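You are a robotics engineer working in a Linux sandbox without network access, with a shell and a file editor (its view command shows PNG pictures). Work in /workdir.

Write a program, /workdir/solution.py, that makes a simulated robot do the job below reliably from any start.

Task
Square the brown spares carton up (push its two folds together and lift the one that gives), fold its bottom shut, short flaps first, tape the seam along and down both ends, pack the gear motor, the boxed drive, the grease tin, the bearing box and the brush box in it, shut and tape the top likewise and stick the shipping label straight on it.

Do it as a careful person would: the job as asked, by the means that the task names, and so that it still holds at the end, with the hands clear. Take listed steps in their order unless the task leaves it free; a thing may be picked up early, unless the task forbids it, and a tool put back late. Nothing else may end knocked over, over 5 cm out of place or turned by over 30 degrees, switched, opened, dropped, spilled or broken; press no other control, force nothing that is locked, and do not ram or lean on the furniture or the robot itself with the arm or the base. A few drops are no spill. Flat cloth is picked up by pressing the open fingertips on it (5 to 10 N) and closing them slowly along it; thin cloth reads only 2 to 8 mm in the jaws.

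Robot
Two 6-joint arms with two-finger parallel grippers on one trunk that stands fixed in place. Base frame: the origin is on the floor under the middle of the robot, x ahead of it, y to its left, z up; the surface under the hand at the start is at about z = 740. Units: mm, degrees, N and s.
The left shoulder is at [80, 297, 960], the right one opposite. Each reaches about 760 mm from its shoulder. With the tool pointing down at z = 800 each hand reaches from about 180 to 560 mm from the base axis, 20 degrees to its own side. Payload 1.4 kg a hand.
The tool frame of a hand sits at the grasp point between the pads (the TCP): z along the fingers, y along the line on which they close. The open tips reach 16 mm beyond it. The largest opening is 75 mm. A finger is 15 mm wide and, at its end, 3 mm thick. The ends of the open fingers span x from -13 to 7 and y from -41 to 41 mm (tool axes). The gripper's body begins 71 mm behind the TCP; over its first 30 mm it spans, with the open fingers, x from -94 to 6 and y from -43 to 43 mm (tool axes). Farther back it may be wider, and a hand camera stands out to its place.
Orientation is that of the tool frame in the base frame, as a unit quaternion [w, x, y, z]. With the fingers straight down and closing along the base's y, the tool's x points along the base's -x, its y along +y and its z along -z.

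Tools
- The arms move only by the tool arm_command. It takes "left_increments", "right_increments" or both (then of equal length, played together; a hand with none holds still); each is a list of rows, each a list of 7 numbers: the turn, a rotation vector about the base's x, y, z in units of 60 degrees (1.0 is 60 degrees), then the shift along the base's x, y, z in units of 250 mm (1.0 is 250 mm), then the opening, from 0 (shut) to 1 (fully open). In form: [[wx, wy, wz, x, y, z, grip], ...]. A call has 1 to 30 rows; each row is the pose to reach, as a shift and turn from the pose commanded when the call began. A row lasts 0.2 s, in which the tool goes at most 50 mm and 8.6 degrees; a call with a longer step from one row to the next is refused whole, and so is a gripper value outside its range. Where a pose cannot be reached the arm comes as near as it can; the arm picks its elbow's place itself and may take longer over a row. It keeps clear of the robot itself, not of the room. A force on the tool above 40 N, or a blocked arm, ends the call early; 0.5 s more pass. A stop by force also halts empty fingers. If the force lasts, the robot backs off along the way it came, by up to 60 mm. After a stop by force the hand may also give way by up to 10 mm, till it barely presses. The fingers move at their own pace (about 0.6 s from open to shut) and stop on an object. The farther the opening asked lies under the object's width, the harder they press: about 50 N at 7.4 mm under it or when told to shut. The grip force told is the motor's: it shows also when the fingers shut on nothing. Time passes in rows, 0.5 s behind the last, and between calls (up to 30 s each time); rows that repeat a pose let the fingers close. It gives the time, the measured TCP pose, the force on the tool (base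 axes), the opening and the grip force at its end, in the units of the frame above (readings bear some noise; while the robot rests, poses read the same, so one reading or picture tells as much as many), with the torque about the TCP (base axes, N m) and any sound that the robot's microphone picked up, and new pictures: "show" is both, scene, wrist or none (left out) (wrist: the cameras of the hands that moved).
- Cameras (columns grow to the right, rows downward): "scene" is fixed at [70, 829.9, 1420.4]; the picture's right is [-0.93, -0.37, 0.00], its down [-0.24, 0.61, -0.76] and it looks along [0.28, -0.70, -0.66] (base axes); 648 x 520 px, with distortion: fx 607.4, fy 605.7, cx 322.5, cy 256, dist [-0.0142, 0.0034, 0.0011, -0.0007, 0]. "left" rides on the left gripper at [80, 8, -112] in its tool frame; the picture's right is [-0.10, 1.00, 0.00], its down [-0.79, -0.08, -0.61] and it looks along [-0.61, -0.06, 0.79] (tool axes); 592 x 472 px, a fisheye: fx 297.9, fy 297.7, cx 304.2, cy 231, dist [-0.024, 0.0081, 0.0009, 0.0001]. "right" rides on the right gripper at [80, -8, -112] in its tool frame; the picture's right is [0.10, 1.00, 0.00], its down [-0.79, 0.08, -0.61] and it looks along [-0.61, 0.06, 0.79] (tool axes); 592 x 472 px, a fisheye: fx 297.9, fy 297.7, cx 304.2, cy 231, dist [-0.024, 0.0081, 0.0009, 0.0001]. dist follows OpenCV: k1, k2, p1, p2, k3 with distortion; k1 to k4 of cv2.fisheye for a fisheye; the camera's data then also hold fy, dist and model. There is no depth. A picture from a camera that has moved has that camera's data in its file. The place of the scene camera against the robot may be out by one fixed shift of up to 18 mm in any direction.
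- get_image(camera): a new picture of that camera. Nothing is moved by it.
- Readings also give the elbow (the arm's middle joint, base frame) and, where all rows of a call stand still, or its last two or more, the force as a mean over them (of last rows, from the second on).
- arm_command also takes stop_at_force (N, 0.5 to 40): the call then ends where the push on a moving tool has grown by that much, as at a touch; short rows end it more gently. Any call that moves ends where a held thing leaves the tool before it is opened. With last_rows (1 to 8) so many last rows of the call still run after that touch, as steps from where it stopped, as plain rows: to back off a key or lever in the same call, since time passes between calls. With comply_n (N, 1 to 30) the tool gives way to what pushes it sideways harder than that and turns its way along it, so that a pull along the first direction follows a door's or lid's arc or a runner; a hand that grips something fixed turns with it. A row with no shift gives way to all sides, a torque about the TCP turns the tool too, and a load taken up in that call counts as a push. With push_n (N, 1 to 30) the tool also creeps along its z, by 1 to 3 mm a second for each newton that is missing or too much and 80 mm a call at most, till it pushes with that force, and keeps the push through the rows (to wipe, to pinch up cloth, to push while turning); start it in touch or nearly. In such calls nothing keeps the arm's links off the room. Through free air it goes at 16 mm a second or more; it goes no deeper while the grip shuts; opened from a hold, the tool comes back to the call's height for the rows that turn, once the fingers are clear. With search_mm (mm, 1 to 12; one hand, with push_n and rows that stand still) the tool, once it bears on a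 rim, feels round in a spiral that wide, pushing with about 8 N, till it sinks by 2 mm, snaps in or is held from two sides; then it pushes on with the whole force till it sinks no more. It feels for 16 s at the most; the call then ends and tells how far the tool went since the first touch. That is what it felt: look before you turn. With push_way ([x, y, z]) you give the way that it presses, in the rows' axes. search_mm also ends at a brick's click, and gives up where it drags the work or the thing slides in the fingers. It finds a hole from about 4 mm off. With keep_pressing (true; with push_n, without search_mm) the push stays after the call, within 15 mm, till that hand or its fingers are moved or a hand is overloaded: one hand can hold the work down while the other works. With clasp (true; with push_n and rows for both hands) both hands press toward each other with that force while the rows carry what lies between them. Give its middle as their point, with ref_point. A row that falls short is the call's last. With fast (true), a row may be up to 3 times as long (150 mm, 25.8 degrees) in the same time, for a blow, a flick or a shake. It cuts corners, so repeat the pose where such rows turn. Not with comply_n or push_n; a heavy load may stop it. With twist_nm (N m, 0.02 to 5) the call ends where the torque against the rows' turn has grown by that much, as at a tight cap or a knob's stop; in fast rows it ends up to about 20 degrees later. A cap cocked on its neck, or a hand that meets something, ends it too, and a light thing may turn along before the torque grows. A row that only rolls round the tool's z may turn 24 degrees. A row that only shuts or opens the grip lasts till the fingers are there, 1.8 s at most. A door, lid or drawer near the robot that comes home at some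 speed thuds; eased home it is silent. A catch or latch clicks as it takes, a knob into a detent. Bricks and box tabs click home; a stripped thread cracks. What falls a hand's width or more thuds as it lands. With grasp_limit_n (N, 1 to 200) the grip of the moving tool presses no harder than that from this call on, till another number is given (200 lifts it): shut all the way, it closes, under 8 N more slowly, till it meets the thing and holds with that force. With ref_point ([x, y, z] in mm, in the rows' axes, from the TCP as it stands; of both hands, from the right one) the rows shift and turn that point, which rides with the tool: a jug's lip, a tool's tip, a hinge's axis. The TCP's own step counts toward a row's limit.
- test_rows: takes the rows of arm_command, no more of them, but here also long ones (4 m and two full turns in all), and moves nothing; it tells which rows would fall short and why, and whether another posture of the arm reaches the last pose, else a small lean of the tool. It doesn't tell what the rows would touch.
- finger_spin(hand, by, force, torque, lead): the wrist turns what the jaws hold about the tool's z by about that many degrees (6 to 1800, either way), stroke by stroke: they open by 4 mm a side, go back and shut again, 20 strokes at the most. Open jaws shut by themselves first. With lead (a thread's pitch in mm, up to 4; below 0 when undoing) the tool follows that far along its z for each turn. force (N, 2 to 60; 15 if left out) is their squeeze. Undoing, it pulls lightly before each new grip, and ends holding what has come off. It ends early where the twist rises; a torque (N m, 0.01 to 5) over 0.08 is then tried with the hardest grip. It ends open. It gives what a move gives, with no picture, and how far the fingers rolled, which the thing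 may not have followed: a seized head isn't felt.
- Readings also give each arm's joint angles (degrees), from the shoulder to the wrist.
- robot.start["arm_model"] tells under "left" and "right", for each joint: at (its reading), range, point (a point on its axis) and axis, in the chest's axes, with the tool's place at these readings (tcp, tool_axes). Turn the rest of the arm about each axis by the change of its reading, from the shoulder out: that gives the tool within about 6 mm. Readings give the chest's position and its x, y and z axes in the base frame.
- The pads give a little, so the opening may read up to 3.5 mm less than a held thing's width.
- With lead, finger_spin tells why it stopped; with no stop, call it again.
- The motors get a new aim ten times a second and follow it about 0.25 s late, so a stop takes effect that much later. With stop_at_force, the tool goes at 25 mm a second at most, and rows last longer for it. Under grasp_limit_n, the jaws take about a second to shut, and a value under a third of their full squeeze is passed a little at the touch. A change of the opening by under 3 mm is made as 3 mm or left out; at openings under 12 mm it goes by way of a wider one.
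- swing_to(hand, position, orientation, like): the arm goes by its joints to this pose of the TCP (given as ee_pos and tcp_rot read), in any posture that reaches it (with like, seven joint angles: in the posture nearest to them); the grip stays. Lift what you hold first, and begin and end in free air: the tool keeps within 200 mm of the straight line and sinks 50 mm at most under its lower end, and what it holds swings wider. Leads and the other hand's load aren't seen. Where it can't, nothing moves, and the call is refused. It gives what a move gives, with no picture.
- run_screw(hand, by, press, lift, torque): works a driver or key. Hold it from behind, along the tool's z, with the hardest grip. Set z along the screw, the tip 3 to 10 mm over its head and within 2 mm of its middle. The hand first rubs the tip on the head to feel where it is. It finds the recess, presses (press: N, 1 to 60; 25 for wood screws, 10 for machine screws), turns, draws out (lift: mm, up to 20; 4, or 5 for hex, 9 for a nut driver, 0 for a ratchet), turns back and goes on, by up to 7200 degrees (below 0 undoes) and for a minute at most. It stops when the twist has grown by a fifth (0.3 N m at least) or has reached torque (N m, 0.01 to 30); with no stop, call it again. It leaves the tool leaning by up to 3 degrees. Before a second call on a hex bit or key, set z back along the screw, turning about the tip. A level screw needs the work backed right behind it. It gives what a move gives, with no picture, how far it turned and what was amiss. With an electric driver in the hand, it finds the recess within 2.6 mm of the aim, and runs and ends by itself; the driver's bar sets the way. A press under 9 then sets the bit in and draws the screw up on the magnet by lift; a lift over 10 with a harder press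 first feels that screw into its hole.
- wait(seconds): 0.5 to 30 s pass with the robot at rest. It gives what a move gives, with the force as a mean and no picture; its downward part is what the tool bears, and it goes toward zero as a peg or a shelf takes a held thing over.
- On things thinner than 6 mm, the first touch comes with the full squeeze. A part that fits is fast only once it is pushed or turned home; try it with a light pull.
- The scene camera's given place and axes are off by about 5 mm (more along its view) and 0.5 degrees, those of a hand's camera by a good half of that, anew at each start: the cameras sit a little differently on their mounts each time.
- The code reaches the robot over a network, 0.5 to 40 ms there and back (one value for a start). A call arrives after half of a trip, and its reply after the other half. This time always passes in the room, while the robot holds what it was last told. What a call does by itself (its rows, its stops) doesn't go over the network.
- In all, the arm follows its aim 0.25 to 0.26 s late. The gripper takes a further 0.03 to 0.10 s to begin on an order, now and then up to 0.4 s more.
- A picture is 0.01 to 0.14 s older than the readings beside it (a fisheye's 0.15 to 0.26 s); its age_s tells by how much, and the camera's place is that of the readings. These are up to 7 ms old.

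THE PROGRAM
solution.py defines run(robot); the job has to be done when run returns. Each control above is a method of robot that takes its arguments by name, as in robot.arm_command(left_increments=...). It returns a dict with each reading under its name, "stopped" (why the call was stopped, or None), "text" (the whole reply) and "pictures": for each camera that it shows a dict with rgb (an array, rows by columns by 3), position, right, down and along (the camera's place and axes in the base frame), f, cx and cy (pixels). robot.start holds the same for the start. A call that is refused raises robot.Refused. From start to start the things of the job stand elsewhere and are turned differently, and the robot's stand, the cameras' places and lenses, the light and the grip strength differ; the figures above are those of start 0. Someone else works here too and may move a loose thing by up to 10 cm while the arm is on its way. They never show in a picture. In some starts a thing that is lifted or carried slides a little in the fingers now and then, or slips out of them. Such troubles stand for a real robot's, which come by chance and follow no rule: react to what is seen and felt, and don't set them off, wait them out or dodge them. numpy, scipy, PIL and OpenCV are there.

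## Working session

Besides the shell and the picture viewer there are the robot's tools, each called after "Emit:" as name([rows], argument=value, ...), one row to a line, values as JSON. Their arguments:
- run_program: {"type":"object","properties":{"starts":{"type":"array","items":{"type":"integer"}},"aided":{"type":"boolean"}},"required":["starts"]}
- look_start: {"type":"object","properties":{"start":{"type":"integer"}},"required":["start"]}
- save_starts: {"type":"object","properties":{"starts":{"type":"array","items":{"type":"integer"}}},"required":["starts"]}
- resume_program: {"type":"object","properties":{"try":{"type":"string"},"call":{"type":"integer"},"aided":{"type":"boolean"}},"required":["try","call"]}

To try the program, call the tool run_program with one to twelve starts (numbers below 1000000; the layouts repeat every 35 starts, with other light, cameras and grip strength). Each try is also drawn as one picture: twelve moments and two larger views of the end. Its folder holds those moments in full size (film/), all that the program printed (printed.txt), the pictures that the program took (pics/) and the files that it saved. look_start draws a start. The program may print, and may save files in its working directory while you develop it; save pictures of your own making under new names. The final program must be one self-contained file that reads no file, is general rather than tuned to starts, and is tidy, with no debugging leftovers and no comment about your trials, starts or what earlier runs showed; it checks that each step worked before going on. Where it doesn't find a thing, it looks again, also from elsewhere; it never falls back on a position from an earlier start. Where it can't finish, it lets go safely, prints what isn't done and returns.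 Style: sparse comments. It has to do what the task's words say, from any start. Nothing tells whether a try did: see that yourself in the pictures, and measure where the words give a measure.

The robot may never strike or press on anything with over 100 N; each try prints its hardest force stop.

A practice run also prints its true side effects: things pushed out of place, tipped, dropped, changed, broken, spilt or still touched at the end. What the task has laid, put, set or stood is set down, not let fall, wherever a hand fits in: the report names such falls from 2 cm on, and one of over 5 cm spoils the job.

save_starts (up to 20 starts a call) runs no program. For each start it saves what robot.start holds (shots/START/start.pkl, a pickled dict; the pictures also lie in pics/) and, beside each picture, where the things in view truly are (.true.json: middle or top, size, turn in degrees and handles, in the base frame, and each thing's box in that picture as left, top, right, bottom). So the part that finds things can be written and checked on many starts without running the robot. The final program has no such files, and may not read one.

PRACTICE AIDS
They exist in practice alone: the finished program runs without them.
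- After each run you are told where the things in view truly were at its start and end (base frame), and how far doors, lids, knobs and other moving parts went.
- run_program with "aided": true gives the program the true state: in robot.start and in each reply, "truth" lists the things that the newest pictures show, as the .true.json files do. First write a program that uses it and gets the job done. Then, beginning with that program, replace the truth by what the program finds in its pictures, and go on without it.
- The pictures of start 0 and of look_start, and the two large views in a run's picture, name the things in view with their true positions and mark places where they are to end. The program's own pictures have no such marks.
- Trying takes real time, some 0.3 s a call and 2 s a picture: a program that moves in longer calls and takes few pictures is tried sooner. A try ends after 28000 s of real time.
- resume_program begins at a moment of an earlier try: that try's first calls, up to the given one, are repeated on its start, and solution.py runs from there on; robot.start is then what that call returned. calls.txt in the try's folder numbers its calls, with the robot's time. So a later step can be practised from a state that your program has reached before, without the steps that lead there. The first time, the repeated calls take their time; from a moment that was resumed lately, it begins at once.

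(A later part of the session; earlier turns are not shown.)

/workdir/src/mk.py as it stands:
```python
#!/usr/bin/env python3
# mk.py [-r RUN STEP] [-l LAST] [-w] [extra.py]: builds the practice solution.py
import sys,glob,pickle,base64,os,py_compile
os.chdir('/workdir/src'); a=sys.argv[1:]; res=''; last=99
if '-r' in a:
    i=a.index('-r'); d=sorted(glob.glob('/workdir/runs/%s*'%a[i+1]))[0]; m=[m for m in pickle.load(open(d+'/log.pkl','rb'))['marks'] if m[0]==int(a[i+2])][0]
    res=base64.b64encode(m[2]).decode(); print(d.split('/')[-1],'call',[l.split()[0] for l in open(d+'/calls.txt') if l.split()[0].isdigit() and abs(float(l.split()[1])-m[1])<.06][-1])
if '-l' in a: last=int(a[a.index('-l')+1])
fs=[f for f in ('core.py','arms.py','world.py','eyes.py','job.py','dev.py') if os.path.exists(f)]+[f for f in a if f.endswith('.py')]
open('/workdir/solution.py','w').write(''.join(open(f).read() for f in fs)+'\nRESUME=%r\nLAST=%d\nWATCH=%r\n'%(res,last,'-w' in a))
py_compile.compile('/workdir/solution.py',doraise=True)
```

```bash
cd /workdir/src; ./mk.py -l 3 -w
```

```text
(no output)
```

Emit:
run_program(starts=[0,2,13], aided=true)

```text
start 0: the program ran to its end; ended at 46 s after 37 calls; force stops 1, the hardest at 40 N; side effects: none; picture: runs/098_start0/film.png
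truly, at the start (base frame, mm): brown spares carton middle [306.0, 88.0, 742.0], turned -78.0 degrees; gear motor middle [311.0, -376.0, 760.0], turned 22.0 degrees; brown spares carton inside top [262.0, 80.0, 823.0], turned -78.0 degrees; boxed drive middle [294.0, 433.0, 756.0], turned -154.0 degrees; grease tin middle [425.0, -377.0, 760.0], turned 178.0 degrees; bearing box middle [464.0, 373.0, 754.0], turned 94.0 degrees; brush box middle [532.0, 153.0, 751.0], turned 51.0 degrees; shipping label middle [555.0, 337.0, 815.0], turned -98.0 degrees; brown spares carton left wall middle [299.0, 123.0, 748.0], turned to 2.0 degrees (shut 90.0, open 0.0); brown spares carton left top flap middle [384.0, 140.0, 748.0], turned to 0.0 degrees (shut 90.0, open 0.0); brown spares carton left bottom flap middle [213.0, 105.0, 748.0], turned to 0.0 degrees (shut 90.0, open 0.0); brown spares carton front top flap middle [395.0, 107.0, 742.0], turned to 0.0 degrees (shut 90.0, open 0.0); brown spares carton front bottom flap middle [216.0, 70.0, 742.0], turned to 0.0 degrees (shut 90.0, open 0.0); red tape gun middle [453.0, -222.0, 769.0], turned 10.0 degrees; label feeder middle [581.0, 334.0, 777.0], turned -98.0 degrees; brown spares carton right bottom flap middle [259.0, -120.0, 745.0], turned to -0.0 degrees (shut 90.0, open 0.0)
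truly, at the end (base frame, mm): brown spares carton middle [363.0, 105.0, 763.0], turned -99.0 degrees; gear motor middle [311.0, -376.0, 760.0], turned 22.0 degrees; brown spares carton inside top [306.0, 115.0, 836.0], turned -99.0 degrees; boxed drive middle [294.0, 433.0, 756.0], turned -154.0 degrees; grease tin middle [425.0, -377.0, 760.0], turned 178.0 degrees; bearing box middle [464.0, 373.0, 754.0], turned 94.0 degrees; brush box middle [537.0, 146.0, 751.0], turned 58.0 degrees; shipping label middle [555.0, 337.0, 815.0], turned -98.0 degrees; brown spares carton left wall middle [367.0, 140.0, 769.0], turned to 2.0 degrees (shut 90.0, open 0.0); brown spares carton left bottom flap middle [282.0, 153.0, 755.0], turned to -1.2 degrees (shut 90.0, open 0.0); brown spares carton left top flap middle [453.0, 127.0, 783.0], turned to 0.1 degrees (shut 90.0, open 0.0); brown spares carton right wall middle [333.0, -88.0, 769.0], turned to 2.0 degrees (shut 90.0, open 0.0); brown spares carton back wall middle [337.0, -53.0, 775.0], turned to 178.0 degrees (shut 90.0, open 0.0); brown spares carton front bottom flap middle [274.0, 118.0, 749.0], turned to 1.7 degrees (shut 90.0, open 0.0); brown spares carton right top flap middle [418.0, -100.0, 785.0], turned to 1.8 degrees (shut 90.0, open 0.0); brown spares carton front top flap middle [452.0, 92.0, 778.0], turned to 0.1 degrees (shut 90.0, open 0.0)
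truly, parts that move: brown spares carton left wall turns from 90 (shut) to 0 (open) degrees: 2 at the start, 2 to 2 on the way, 2 at the end; brown spares carton left top flap turns from 90 (shut) to 0 (open) degrees: 0 at the start, 0 to 0.1 on the way, 0.1 at the end; brown spares carton left bottom flap turns from 90 (shut) to 0 (open) degrees: 0 at the start, -1.2 to 0 on the way, -1.2 at the end; brown spares carton front top flap turns from 90 (shut) to 0 (open) degrees: 0 at the start, 0 to 0.1 on the way, 0.1 at the end; brown spares carton front bottom flap turns from 90 (shut) to 0 (open) degrees: 0 at the start, 0 to 1.7 on the way, 1.7 at the end; brown spares carton right bottom flap turns from 90 (shut) to 0 (open) degrees: -0 at the start, -0 to 0.7 on the way, 0.7 at the end; brown spares carton back bottom flap turns from 90 (shut) to 0 (open) degrees: 0 at the start, 0 to 0 on the way, 0 at the end; brown spares carton right wall turns from 90 (shut) to 0 (open) degrees: 2 at the start, 2 to 2 on the way, 2 at the end
[0] look round t=0
  corner [ 204. -644.] flat(-6,1,0) tape(-5,2,1) labe(-1,4,0) boxe(-1,8,0) bear(-3,6,-3) brus(-3,4,-4) grea(-4,0,0) gear(-8,4,-5)
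[1] slide the flat carton t=4
  slide [349.  112.2   0.2   7.4  -0.6   8.1  -5.2] -4.7 from [317.5  10.5] 11.9
  dragged [array([ 48.4, 136.4,   8.1]), array([  38.5, -137.1,   13.8])]
    fit flat carton 0.87;  seen moved [-2. -2.] -1 flat(-5,6,1) sh0 [] | c[340. 104. 722.] az35 tip60 lean46 w[2.0] 
[2] square the carton t=22
  square [ 8. -5.] 26.2 [ 8. -5.] 20.6
    fit flat carton 0.82;  seen moved [ 7. -0.] 0 flat(2,5,0) sh0 [] | c[344. 101. 727.] az37 tip63 lean51 w[2.0] 
  down [-10.5 208.7   0. ] [ -10.7 -213.3    1.8]
  near [-10.5 208.7   0. ] [  -9.4 -189.1    5.1]
  span 379.4 [-10.9 206.5   0.3] [  -6.9 -172.8    7.9]
  (4, 12) [-1.3 -1.8  0.2] [-0.7  3.7  5.8] 5.3 25.] az35 tip61 lean47 w[2.0] 
  (7, 17) [-2.3 -3.2  0.3] [ 1.1  5.7 10.6] 8.5 26.] az36 tip61 lean48 w[2.0] 
  (11, 20) [-2.4 -3.9  0.6] [ 1.1  7.1 19.5] 10.0 31.] az37 tip61 lean48 w[2.0] 
  (18, 17) [-2.6 -2.3  0.3] [ 1.9  7.6 39.3] 7.0 
  (30, 10) [-1.6 -0.1  0.4] [-2.   9.9 68.3] 2.5 
  (45, 7) [-1.1  1.6  0.5] [ -3.6  17.5 100.1] 0.5 .] az103 tip104 lean76 w[2.0] 
  (65, 5) [-0.5  3.   0.6] [ -6.3  30.3 133.3] 0.4 
  (88, 3.5) [-0.3  3.8  0.5] [ -6.6  42.2 155.9] 1.5 04.] az60 tip64 lean63 w[2.0] 
   >> 46 stopped in row 17 (left hand): the force on the tool passed  s are from after the stop); the commanded pose is now the measured one
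FAILED stopped in row 17 (left hand): the force on the tool passed its limit at 40 N (the readings are from after the stop); the commanded pose is now the measured one ['square:1041', 'both:304', 'move:301']

start 2: the program ran to its end; ended at 82 s after 53 calls; force stops 0; side effects: none; picture: runs/098_start2/film.png
truly, at the start (base frame, mm): brown spares carton middle [523.0, 211.0, 742.0], turned -109.0 degrees; gear motor middle [473.0, -277.0, 760.0], turned 7.0 degrees; brown spares carton inside top [480.0, 226.0, 823.0], turned -109.0 degrees; boxed drive middle [522.0, 407.0, 756.0], turned 80.0 degrees; grease tin middle [566.0, -283.0, 760.0], turned 164.0 degrees; bearing box middle [577.0, 588.0, 754.0], turned 179.0 degrees; brush box middle [393.0, 453.0, 751.0], turned -47.0 degrees; shipping label middle [642.0, 466.0, 815.0], turned -107.0 degrees; red tape gun middle [604.0, -129.0, 769.0], turned 4.0 degrees
truly, at the end (base frame, mm): brown spares carton middle [453.0, 151.0, 742.0], turned -103.0 degrees; gear motor middle [473.0, -277.0, 760.0], turned 7.0 degrees; brown spares carton inside top [410.0, 162.0, 823.0], turned -103.0 degrees; boxed drive middle [522.0, 407.0, 756.0], turned 80.0 degrees; grease tin middle [566.0, -283.0, 760.0], turned 164.0 degrees; bearing box middle [577.0, 588.0, 754.0], turned 179.0 degrees; brush box middle [393.0, 453.0, 751.0], turned -47.0 degrees; shipping label middle [642.0, 466.0, 815.0], turned -107.0 degrees; brown spares carton right wall middle [408.0, -39.0, 745.0], turned to 2.0 degrees (shut 90.0, open 0.0); brown spares carton back wall middle [416.0, -4.0, 751.0], turned to 178.0 degrees (shut 90.0, open 0.0); brown spares carton back top flap middle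 [505.0, -26.0, 752.0], turned to -0.8 degrees (shut 90.0, open 0.0); brown spares carton right bottom flap middle [323.0, -18.0, 745.0], turned to 0.5 degrees (shut 90.0, open 0.0); brown spares carton left bottom flap middle [377.0, 206.0, 749.0], turned to -0.7 degrees (shut 90.0, open 0.0); brown spares carton back bottom flap middle [327.0, 17.0, 752.0], turned to -0.5 degrees (shut 90.0, open 0.0); brown spares carton front bottom flap middle [365.0, 172.0, 742.0], turned to 0.8 degrees (shut 90.0, open 0.0); red tape gun middle [604.0, -130.0, 769.0], turned 5.0 degrees
truly, parts that move: brown spares carton left bottom flap turns from 90 (shut) to 0 (open) degrees: 0 at the start, -0.7 to 0 on the way, -0.7 at the end; brown spares carton front bottom flap turns from 90 (shut) to 0 (open) degrees: 0 at the start, 0 to 0.8 on the way, 0.8 at the end; brown spares carton back bottom flap turns from 90 (shut) to 0 (open) degrees: 0 at the start, -0.5 to 0 on the way, -0.5 at the end; brown spares carton right bottom flap turns from 90 (shut) to 0 (open) degrees: -0 at the start, -0 to 0.5 on the way, 0.5 at the end; brown spares carton left wall turns from 90 (shut) to 0 (open) degrees: 2 at the start, 2 to 2.1 on the way, 2 at the end; brown spares carton back wall turns from 90 (shut) to 0 (open) degrees: 178 at the start, 177.9 to 178 on the way, 178 at the end; brown spares carton right wall turns from 90 (shut) to 0 (open) degrees: 2 at the start, 2 to 2 on the way, 2 at the end; brown spares carton right top flap turns from 90 (shut) to 0 (open) degrees: -0 at the start, -0 to -0 on the way, -0 at the end
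[0] look round t=0
  corner [ 356. -540.] flat(2,3,1) tape(2,6,1) labe(6,4,0) boxe(6,4,1) bear(6,4,-2) brus(4,3,-1) grea(7,4,0) gear(1,2,1)
[1] slide the flat carton t=6
  slide [461.4 112.6 -13.4   8.5 -22.5  34.2  -8.7] -15.9 from [498.7 137.7] -18.0
  dragged [array([-40.9, 139.5,   7.1]), array([ -38. , -133.8,   13. ])]
    fit flat carton 0.92;  seen moved [2. 8.] 0 flat(-3,8,1) sh0 [] | c[457. 114. 727.] az23 tip63 lean51 w[2.0] 
[2] square the carton t=26
  square [ 8.6 -5. ] 15.0 [29.7 -5. ] 15.0
    fit flat carton 0.82;  seen moved [13. -5.] 0 flat(10,3,1) sh0 [] | c[457. 114. 727.] az23 tip63 lean51 w[2.0] 
  down [-10.8 207.7   0.6] [ -10.5 -213.7    6.7]
  near [-11.  207.7   0.8] [ -13.  -187.8   10.3]
  span 378.0 [-12.8 205.3   0.7] [ -14.9 -172.5   13.3]
  (4, 12) [-1.5 -2.   0.4] [-3.5  4.9  4.1] 6.7 23.] az21 tip61 lean46 w[2.0] 
  (7, 17) [-2.2 -3.7  0.4] [-5.   6.9  7.5] 10.3 25.] az20 tip61 lean47 w[2.0] 
  (11, 20) [-2.6 -4.7  0.5] [-8.3  8.1 17.8] 11.7 30.] az21 tip61 lean48 w[2.0] 
  (18, 17) [-2.1 -3.5  0.7] [-8.8  8.2 34.1] 8.9 
  (30, 10) [-0.1 -0.9  1.9] [-6.4 10.3 62.7] 4.1 
  (45, 7) [2.1 0.1 3.8] [-6.4 18.8 97.9] 3.2 74.] az37 tip76 lean73 w[2.0] 
  (65, 5) [4.4 2.3 5.7] [ -3.3  31.1 127.4] 3.9 
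  (88, 3.5) [4.6 3.1 5.7] [  8.2  46.3 154.5] 6.5 8.] az-14 tip91 lean67 w[2.0] 
  ~ shifted c[446.  69. 772.] az-23 tip90 lean59 w[2.1]  l[36. 58. -1.] r[-19. -49.  -9.]
  ~ over c[438.  85. 718.] az-14 tip90 lean42 w[2.0]  l[ 0. -1.  3.] r[-0. -2.  1.]
    fit tube 0.52;  UNSEEN moved [0. 0.] 0 tube(31,-18,0) sh0 [] | c[433.  78. 733.] az2 tip79 lean51 w[2.0] 
    fit tube 0.57;  UNSEEN moved [0. 0.] 0 tube(40,-11,4) sh0 [] | c[424.  71. 723.] az18 tip63 lean48 w[2.0] 
    fit tube 0.48;  UNSEEN moved [0. 0.] 0 tube(39,-12,2) sh0 [] | c[425.  72. 727.] az24 tip63 lean51 w[2.0] 
FAILED the carton is not as it should be ['square:1050', 'see_carton:929']

start 13: the program ran to its end; ended at 70 s after 52 calls; force stops 0; side effects: none; picture: runs/098_start13/film.png
truly, at the start (base frame, mm): brown spares carton middle [435.0, 30.0, 742.0], turned -90.0 degrees; gear motor middle [345.0, -478.0, 760.0], turned -80.0 degrees; brown spares carton inside top [390.0, 30.0, 823.0], turned -90.0 degrees; boxed drive middle [335.0, 216.0, 756.0], turned -87.0 degrees; grease tin middle [563.0, -484.0, 760.0], turned 57.0 degrees; bearing box middle [395.0, 381.0, 754.0], turned 145.0 degrees; brush box middle [440.0, 295.0, 751.0], turned 152.0 degrees; shipping label middle [555.0, 245.0, 815.0], turned -90.0 degrees; brown spares carton left bottom flap middle [348.0, 65.0, 748.0], turned to 0.0 degrees (shut 90.0, open 0.0); brown spares carton left wall middle [435.0, 65.0, 748.0], turned to 2.0 degrees (shut 90.0, open 0.0); brown spares carton front bottom flap middle [344.0, 30.0, 742.0], turned to 0.0 degrees (shut 90.0, open 0.0); red tape gun middle [459.0, -346.0, 769.0], turned 10.0 degrees; label feeder middle [581.0, 245.0, 777.0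], turned -90.0 degrees; brown spares carton left top flap middle [522.0, 65.0, 748.0], turned to 0.0 degrees (shut 90.0, open 0.0); brown spares carton front top flap middle [526.0, 30.0, 742.0], turned to 0.0 degrees (shut 90.0, open 0.0); brown spares carton right bottom flap middle [348.0, -165.0, 745.0], turned to -0.0 degrees (shut 90.0, open 0.0)
truly, at the end (base frame, mm): brown spares carton middle [300.0, 154.0, 768.0], turned -95.0 degrees; gear motor middle [345.0, -478.0, 760.0], turned -80.0 degrees; brown spares carton inside top [254.0, 149.0, 849.0], turned -95.0 degrees; grease tin middle [563.0, -484.0, 760.0], turned 57.0 degrees; bearing box middle [395.0, 381.0, 754.0], turned 145.0 degrees; brush box middle [440.0, 295.0, 751.0], turned 152.0 degrees; shipping label middle [555.0, 245.0, 815.0], turned -90.0 degrees; brown spares carton left top flap middle [390.0, 181.0, 779.0], turned to -0.7 degrees (shut 90.0, open 0.0); brown spares carton left wall middle [303.0, 188.0, 778.0], turned to 2.0 degrees (shut 90.0, open 0.0); brown spares carton front top flap middle [391.0, 146.0, 769.0], turned to 1.0 degrees (shut 90.0, open 0.0); brown spares carton left bottom flap middle [216.0, 196.0, 777.0], turned to 0.5 degrees (shut 90.0, open 0.0); brown spares carton front bottom flap middle [209.0, 162.0, 767.0], turned to -0.6 degrees (shut 90.0, open 0.0); red tape gun middle [459.0, -346.0, 769.0], turned 10.0 degrees; label feeder middle [581.0, 245.0, 777.0], turned -90.0 degrees; brown spares carton back top flap middle [377.0, -13.0, 759.0], turned to 0.1 degrees (shut 90.0, open 0.0); brown spares carton back wall middle [286.0, -5.0, 759.0], turned to 178.0 degrees (shut 90.0, open 0.0)
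truly, parts that move: brown spares carton left bottom flap turns from 90 (shut) to 0 (open) degrees: 0 at the start, 0 to 0.5 on the way, 0.5 at the end; brown spares carton left wall turns from 90 (shut) to 0 (open) degrees: 2 at the start, 2 to 2 on the way, 2 at the end; brown spares carton front bottom flap turns from 90 (shut) to 0 (open) degrees: 0 at the start, -0.6 to 0.1 on the way, -0.6 at the end; brown spares carton left top flap turns from 90 (shut) to 0 (open) degrees: 0 at the start, -0.7 to 0 on the way, -0.7 at the end; brown spares carton front top flap turns from 90 (shut) to 0 (open) degrees: 0 at the start, 0 to 1 on the way, 1 at the end; brown spares carton right bottom flap turns from 90 (shut) to 0 (open) degrees: -0 at the start, -1.4 to -0 on the way, -1.4 at the end; brown spares carton back bottom flap turns from 90 (shut) to 0 (open) degrees: 0 at the start, 0 to 1.4 on the way, 1.4 at the end; brown spares carton right wall turns from 90 (shut) to 0 (open) degrees: 2 at the start, 2 to 2 on the way, 2 at the end
[0] look round t=0
  corner [ 256. -740.] flat(-3,4,0) tape(-1,4,1) labe(1,3,0) boxe(0,2,1) bear(-3,5,0) brus(-1,4,0) grea(0,3,0) gear(-2,7,3)
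[1] slide the flat carton t=5
  slide [385.6 -40.4  -5.5  14.3   1.9  22.   -9.2] -13.5 from [432.3 -47.3] 0.5
  dragged [array([ -9.2, 136.7,   9. ]), array([  -3.6, -135.8,   13.3])]
    fit flat carton 0.85;  seen moved [9. 3.] 1 flat(-3,8,0) sh0 [] | c[399. -50. 739.] az-22 tip100 lean54 w[2.0] 
[2] square the carton t=21
  square [15.9 -0.1] 14.8 [21.2 -5.1] 15.0
    fit flat carton 0.84;  seen moved [ 7. -5.] 2 flat(4,3,2) sh0 [] | c[397. -57. 728.] az-4 tip90 lean70 w[2.0] 
  down [-14.6 214.3  -2.6] [ -12.1 -210.4    4.5]
  near [-14.8 213.9  -2.4] [ -14.5 -191.4    6.9]
  span 384.4 [-15.3 211.1  -2. ] [ -17.4 -173.2    7.9]
  (4, 12) [ 0.2 -1.8  0.3] [-1.   5.1  2.8] 6.7 4.] az-20 tip96 lean68 w[2.0] 
  (7, 17) [ 0.6 -3.2  0.6] [-1.   6.8 11.3] 9.5 8.] az-22 tip96 lean69 w[2.0] 
  (11, 20) [ 0.7 -3.7  0.8] [-1.7  8.2 23.7] 10.6 5.] az-24 tip96 lean70 w[2.0] 
  (18, 17) [ 0.5 -2.9  0.4] [-1.8  8.8 41.5] 8.4 
  (30, 10) [-0.   0.1 -0.6] [-4.3 12.5 69.2] 4.1 
  (45, 7) [-0.   0.9 -1.9] [-7.4 19.9 98.7] 2.7 .] az121 tip110 lean67 w[2.0] 
  (65, 5) [-0.3  2.  -3.2] [-11.9  34.  131.3] 3.5 
  (88, 3.5) [-0.2  3.1 -3.7] [-19.7  44.7 147.9] 5.0 15.] az81 tip97 lean83 w[2.0] 
  ~ shifted c[380.   3. 822.] az110 tip108 lean70 w[2.0]  l[ 6. 69. -4.] r[ -6. -44.  -5.]
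  ~ over c[291.  66. 766.] az-3 tip91 lean51 w[2.0]  l[-0.  0.  0.] r[-1. -3.  0.]
    fit tube 0.24;  UNSEEN moved [0. 0.] 0 tube(109,-97,4) sh0 [] | c[293.  82. 767.] az-1 tip86 lean56 w[2.0] 
    fit tube 0.54;  UNSEEN moved [0. 0.] 0 tube(107,-91,4) sh0 [] | c[295.  75. 752.] az-19 tip100 lean51 w[2.0] 
    fit tube 0.13;  UNSEEN moved [0. 0.] 0 tube(109,-102,5) sh0 [] | c[293.  86. 769.] az1 tip85 lean56 w[2.0] 
FAILED the carton is not as it should be ['square:1050', 'see_carton:929']
```

```bash
cd /workdir; ls runs | tail -30
```

```text
084_start5
085_start5
086_start5
087_start5
088_start5
089_start5
090_start5
091_start5
092_start5
093_start5
094_start5
095_start5
096_start0
096_start1
096_start10
096_start11
096_start12
096_start2
096_start3
096_start4
096_start6
096_start7
096_start8
096_start9
097_start0
097_start13
097_start2
098_start0
098_start13
098_start2
```

View /workdir/runs/098_start0/film.png

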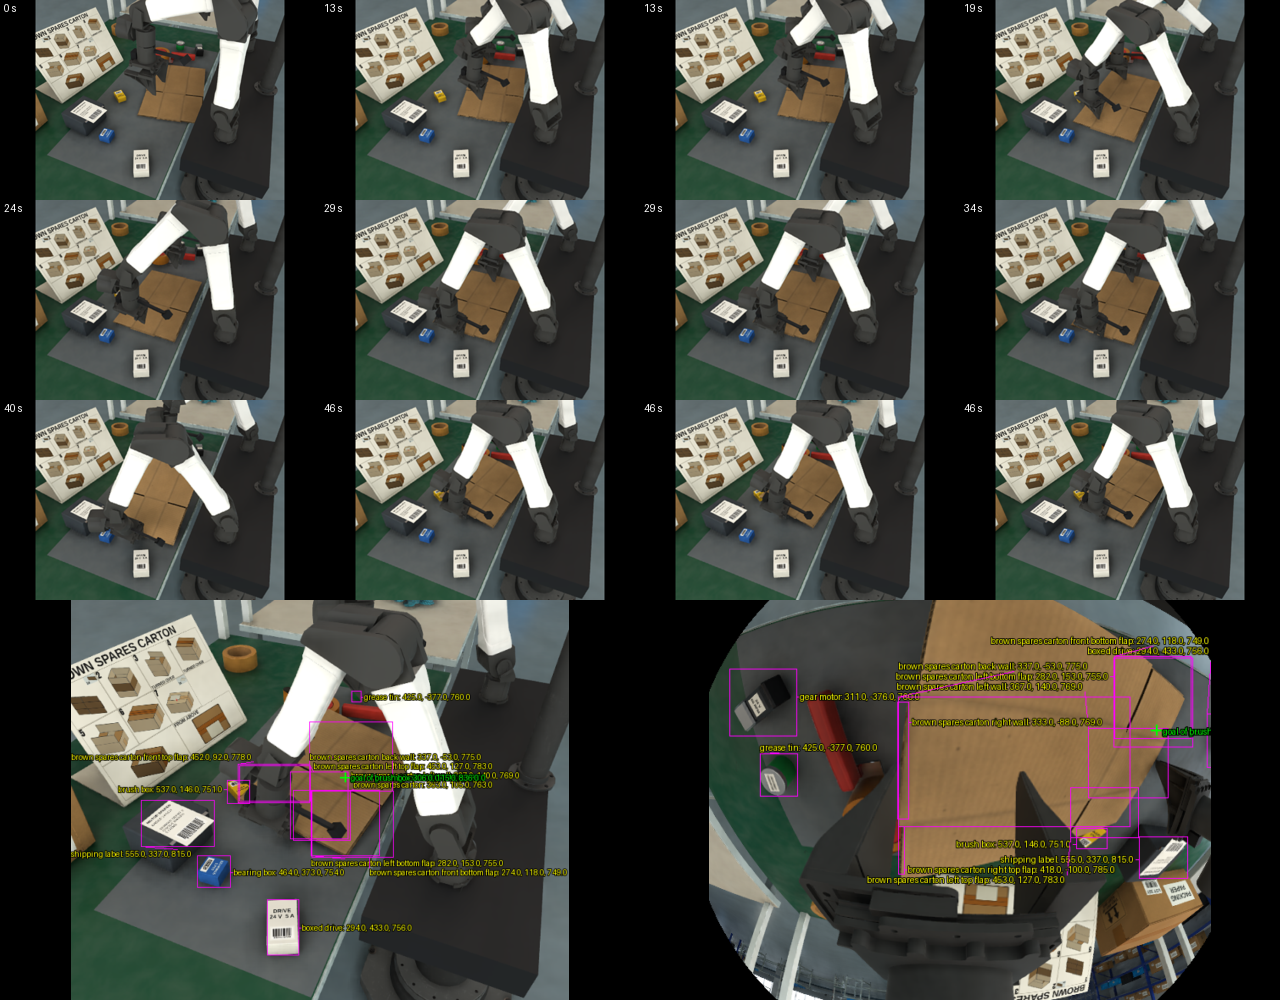

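```bash
cd /workdir; ls runs/093_start5 runs/019* | head -40; grep -l "square" runs/*/printed.txt | head -40; cat dev/sq.py; cat runs/019*/printed.txt | head -50
```

```text
runs/019_start5:
calls.txt
film
film.png
pics
printed.txt
solution.py

runs/093_start5:
calls.txt
film
film.png
log.pkl
pics
printed.txt
solution.py
runs/054_start5/printed.txt
runs/055_start5/printed.txt
runs/059_start5/printed.txt
runs/061_start5/printed.txt
runs/092_start5/printed.txt
runs/096_start0/printed.txt
runs/096_start1/printed.txt
runs/096_start10/printed.txt
runs/096_start11/printed.txt
runs/096_start2/printed.txt
runs/096_start4/printed.txt
runs/096_start6/printed.txt
runs/096_start7/printed.txt
runs/096_start8/printed.txt
runs/096_start9/printed.txt
runs/097_start13/printed.txt
runs/097_start2/printed.txt
runs/098_start0/printed.txt
runs/098_start13/printed.txt
runs/098_start2/printed.txt
def slerp(A, B, f):
    return Rot.from_rotvec(f * rotvec(B @ A.T)).as_matrix() @ A
def both(b, w, **kw):
    return b.move(left=[a for a, _ in w], right=[a for _, a in w], **kw)
def open_up(b, off=-22):
    RL = side(-50, 30, -90); RR = rot(X, 14) @ down(0, 20)
    b.move(left=[tip(vec(350,215,870), RL)], right=[tip(vec(350,-212,870), RR)])
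    c = b.truth()['carton']
    for hR in (6, 4, 2):
        c = b.truth().get('carton', c)
        ey, ex = -hdir(c['yaw']), hdir(c['yaw'] + 90)
        A = vec(*c['centre']) + 115*ey + off*ex; C = A - 390*ey; A[2] = C[2] = 740
        b.move(left=[tip(A + 7*ey + 12*Z, RL)], right=[tip(C - 12*ey + 12*Z, RR)])
        b.move(left=[ptip('left', A + 7*ey - 2*Z, RL, (0,0,-6))], right=[ptip('right', C - 12*ey + Z, RR, (0,0,-3))], speed=30)
        A, zr = tipnow(b,'left'), tipnow(b,'right')[2]
        C[2] = zr + hR
        b.move(right=[ptip('right', C - 10*ey, RR, (0,0,0)), ptip('right', C, RR, (0,0,0)), ptip('right', C + 3*ey, RR, 4*ey)], speed=40)
        C = tipnow(b,'right')
        def at(th, f, dl=7, sh=0, dn=0, R=RR, A=A, C=C, ey=ey):
            t, t0 = np.radians([th, 2])
            c = C + 160 * (ey * (np.cos(t0) - np.cos(t)) + Z * (np.sin(t) - np.sin(t0)))
            u = unit(A - c)
            return ptip('left', A - sh*ey + (10*Z if dl == 0 else 0), RL, -f*u*[1,1,0] - dl*Z), ptip('right', c - sh*ey, R, f*u - dn*Z)
        both(b, [at(*s) for s in [(2,4),(3,8),(4.5,12),(4.5,17),(4.5,23),(9,22),(14,20),(22,14),(35,8)]], speed=50)
        d = np.linalg.norm(tipnow(b,'left') - tipnow(b,'right')) - np.linalg.norm(A - C)
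        print('h', C[2] - zr, 'd', d)
        if d < -12:
            return at, RL, RR, A
        both(b, [at(14, 8), at(2, 4), at(2, 0, 3), (tip(A + 12*Z + 5*ey, RL), tip(C - 8*ey + 5*Z, RR))], speed=60)
        b.snap('scene')
trial 352 40 0 20 [737.4 741.6] [342.1 190.3 739.5] [ 351.5 -201.2  743.7]
   d=-9.2 [-1. -3.  1.] [ 5.  7. 18.] [ 0.  18.9  6.9] [  0.2 -20.4   1. ] [8.4] 0 -88.0
   d=-19.5 [-1. -1. -1.] [ 6. 31. 88.] [-1.   9.5  6.1] [ 1.1 -7.6  3.7] [35.3] 0 -88.0
STOPPED stopped in row 5 (left hand): the force on the tool passed its limit at 40 N (the readings are from after the stop); the commanded pose is now the measured one
trial 365 40 0 20 [737.5 741.4] [360.8 206.4 738.3] [ 364.2 -206.9  743.7]
   d=-31.1 [ -8. -10.   1.] [ 9. 23. 23.] [-0.9 18.8  6.5] [ -0.8 -17.7   2.9] [11.8] 0 -88.0
   d=-41.7 [-9. -8. -0.] [ 6. 45. 86.] [-0.3  6.9  5.3] [ 0.3 -5.6  1.3] [36.4] 0 -88.0
trial 365 33 0 20 [737.7 741.5] [356.9 190.6 738.4] [ 363.  -202.4  743.5]
   d=-11.8 [-1. -3.  1.] [ 4. 10. 22.] [-0.6 20.2  6.2] [ -1.  -20.3   3.7] [14.1] 0 -87.0
   d=-27.7 [-0. -0. -0.] [ 6. 39. 87.] [0.  9.  4.7] [-0.6 -6.1  1.5] [40.4] 0 -87.0
STOPPED stopped in row 6 (left hand): the force on the tool passed its limit at 40 N (the readings are from after the stop); the commanded pose is now the measured one
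trial 365 47 0 20 [737.4 741.3] [356.6 194.8 738.2] [ 362.  -208.3  741.9]
   d=-23.0 [-7. -6.  0.] [11. 19. 28.] [-1.2 19.8  7.1] [ -0.9 -18.2   4.3] [17.0] 0 -87.0
   d=-40.4 [-7. -6. -1.] [11. 48. 90.] [0.1 5.1 5.2] [ 1.2 -4.6  1. ] [42.5] 0 -85.0
STOPPED stopped in row 4 (left hand): the force on the tool passed its limit at 40 N (the readings are from after the stop); the commanded pose is now the measured one
trial 365 40 10 20 [737.5 741. ] [359.  202.5 738.2] [ 362.2 -210.4  741.8]
   d=-38.3 [-13. -11.   1.] [13. 31. 33.] [-1.6 16.4  7.5] [ -1.6 -14.3   3.1] [19.8] 0 -85.0
   d=-54.4 [-17. -13.   0.] [ 2. 54. 88.] [-1.7  5.4  4.7] [ 0.6 -3.5 -0.3] [43.1] 0 -85.0
trial 365 40 0 15 [737.4 741.7] [357.7 191.7 738. ] [ 364.4 -202.5  744.8]
   d=-14.3 [-5. -2.  0.] [10. 14. 27.] [-0.8 16.2  6.7] [ -0.3 -15.5   4.5] [22.3] 0 -85.0
   d=-43.1 [-5. -4.  0.] [ 6. 52. 87.] [0.3 7.3 4. ] [ 0.  -4.5  1.1] [49.2] 0 -86.0
trial 365 40 0 26 [737.6 741.7] [355.8 191.1 738.3] [ 366.4 -202.4  745. ]
   d=-31.6 [-8. -5.  1.] [17. 31. 40.] [-3.  26.8  9. ] [  0.3 -27.   12.2] [29.6] 0 -85.0
   d=-49.8 [-9. -5. -0.] [ 4. 58. 87.] [-2.3  9.2  7.3] [ 0.  -2.9  0.8] [51.5] 0 -87.0
```

```bash
cd /workdir; head -30 runs/093_start5/printed.txt; head -30 runs/092_start5/printed.txt; head -40 runs/097_start2/printed.txt; sed -n 1,60p runs/098_start0/calls.txt | cut -c1-200
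```

```text
[24] exp t=719
[47.7  0.1] 15.000201773511805
   >> 724 right hand out of reach, approached as far as the arm can: r 18: the arm would meet the other arm; short by 9.0 mm and 1.0 degrees)
FAILED the right hand fell short ['<lambda>:1313', 'exp:1334', 'travel:487']
[0] look round t=0
[1] square the carton t=3
  opened 7.7 392.9 15.3
  ~ astride c[396.   7. 823.] az19 tip90 lean89 w[87.0]  l[-6.  7. -5.] r[20. 10. 30.]
  ~ left off c[396.   6. 825.] az1 tip90 lean88 w[87.0]  l[-2. -0. -3.] r[20. 10. 30.]
  ~ over c[395.  59. 784.] az6 tip90 lean66 w[135.0]  l[-2. -0. -3.] r[17. 22. 38.]
  ~ off c[402. -33. 823.] az-4 tip91 lean86 w[77.0]  l[-1. -0. -3.] r[-1. -0. -3.]
  tube c[402. -32. 821.] az7 tip90 lean86 w[76.3]  guess [385.   0.] 0
[2] stand the carton up t=35
  stand {'left': (array([40.2, -0. ]), np.float64(14.994900822637469)), 'right': (array([35.4,  0.1]), np.float64(10.683165570039193))}
  carton c[390.   1. 871.] az83 tip1 lean1 w[71.3]  guess [385.   0.] 90
[3] fold the short bottom flaps t=60
  fork [19.   7.1  7. ] 12.6
  folded 42.4
  ~ over c[374.  -0. 872.] az112 tip7 lean-7 w[27.0]  l[  5. -44.  69.] r[31. 66. 68.]
  carton c[397. -26. 872.] az132 tip3 lean1 w[55.6]  guess [390.    0.8] 83
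[4] turn the carton t=80
  turn 13.5 left 160.0
  carton c[389. -12. 871.] az-31 tip2 lean1 w[64.2]  guess [385.   0.] -20
[5] turn the gun t=98
  park [ 519.4 -364.5  -85.2] 64.6
  gun [ 409. -296.] 10.0 guess [ 409. -296.] 10
[6] fold the long bottom flaps t=117
  fork [15.  21.4  0.1] 12.3
  folded 2.5
  ~ over c[394. -10. 872.] az132 tip0 lean0 w[16.9]  l[-1.  3. -6.] r[3. 0. 2.]
  carton c[379.  -8. 871.] az124 tip2 lean-1 w[48.4]  guess [389.4 -12.1] -31
[7] hold the bottom shut t=135
  held [1.5, 0.1, 10.0]
  ~ held c[349.  25. 872.] az124 tip0 lean-0 w[64.1]  l[ 6. -3.  7.] r[-1.  0. -1.]
[0] look round t=0
  corner [ 356. -540.] flat(2,3,1) tape(2,6,1) labe(6,5,1) boxe(6,4,1) bear(6,5,-5) brus(3,3,-1) grea(7,4,0) gear(0,1,2)
[1] slide the flat carton t=6
  slide [461.2  34.2 -16.   34.3  16.8  -6.2  43.9  26.8  -9.5] -29.5 from [498.5 137.7] -18.0
  dragged [array([-42.6, 131.5,   7.8]), array([ -42.6, -146.7,   12.1])]
    fit flat carton 0.95;  seen moved [-6.  2.] -1 flat(-5,9,1) sh0 [] | c[451.  28. 727.] az19 tip63 lean51 w[2.0] 
[2] square the carton t=24
  square [32.  12.  -5.1] 15.8 [38.  16.4 -5.1] 15.0
    fit flat carton 0.84;  seen moved [ 7. -6.] 2 flat(2,2,2) sh0 [] | c[451.  28. 727.] az19 tip63 lean51 w[2.0] 
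  down [ -7.3 209.9   4.6] [  -5.8 -206.6   10.9]
  span 391.8 [ -7.6 209.9   4.5] [  -9.4 -181.8   13.7]
  (3, 9) [-2.  -3.1  1.1] [-1.1 12.8  5.9] 15.8 
  (5, 13) [-3.4 -4.1  1.3] [ 4.4 18.3 20. ] 21.4 .] az119 tip104 lean71 w[2.0] 
  (8, 17) [-4.1 -5.7  1.7] [ 6.  20.1 28.4] 24.1 
  (12, 20) [-4.8 -6.7  1.7] [ 8.1 22.6 40.2] 26.1 .] az113 tip104 lean73 w[2.0] 
  (18, 18) [-4.4 -5.9  1.3] [ 7.5 23.5 47.9] 25.1 .] az109 tip104 lean73 w[2.0] 
  (30, 10) [-2.3 -3.1  0.6] [ 6.8 26.1 63.5] 22.2 
  (45, 7) [-1.1 -1.5  0.5] [ 2.1 29.7 70.8] 22.6 2.] az98 tip103 lean76 w[2.0] 
  (65, 5) [-0.3  7.   0. ] [ 1.8 62.5 92.2] 40.7 
  (88, 3.5) [ 1.3 16.1 -0.2] [ -3.6 103.9  99. ] 69.1 05.] az66 tip76 lean76 w[2.0] 
  ~ shifted c[458.  32. 797.] az53 tip76 lean76 w[2.0]  l[26. 46. -4.] r[14. -7. 22.]
   >> 52 stopped in row 4 (right hand): the held thing left the tool;  the commanded pose is now the measured one
FAILED stopped in row 4 (right hand): the held thing left the tool; the commanded pose is now the measured one ['square:1042', 'move:299']
1 1.4 s arm_command
2 1.4 s get_image
3 1.5 s get_image
4 2.7 s arm_command
5 2.7 s get_image
6 2.8 s get_image
7 4.4 s arm_command
8 4.4 s get_image
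9 4.5 s get_image
10 13.1 s arm_command
11 15.2 s arm_command
12 18.5 s arm_command
13 20.3 s arm_command
14 21.9 s arm_command
15 21.9 s get_image
16 22.0 s get_image
17 24.0 s arm_command
18 24.0 s get_image
19 24.1 s get_image
20 25.6 s arm_command
21 27.4 s arm_command
22 29.1 s arm_command
23 30.6 s arm_command
24 32.6 s arm_command
25 32.6 s get_image
26 34.1 s arm_command
27 34.1 s get_image
28 35.3 s arm_command
29 35.3 s get_image
30 36.3 s arm_command
31 37.6 s arm_command
32 38.8 s arm_command
33 38.8 s get_image
34 40.3 s arm_command
35 41.9 s arm_command
36 41.9 s get_image
37 45.6 s arm_command
```

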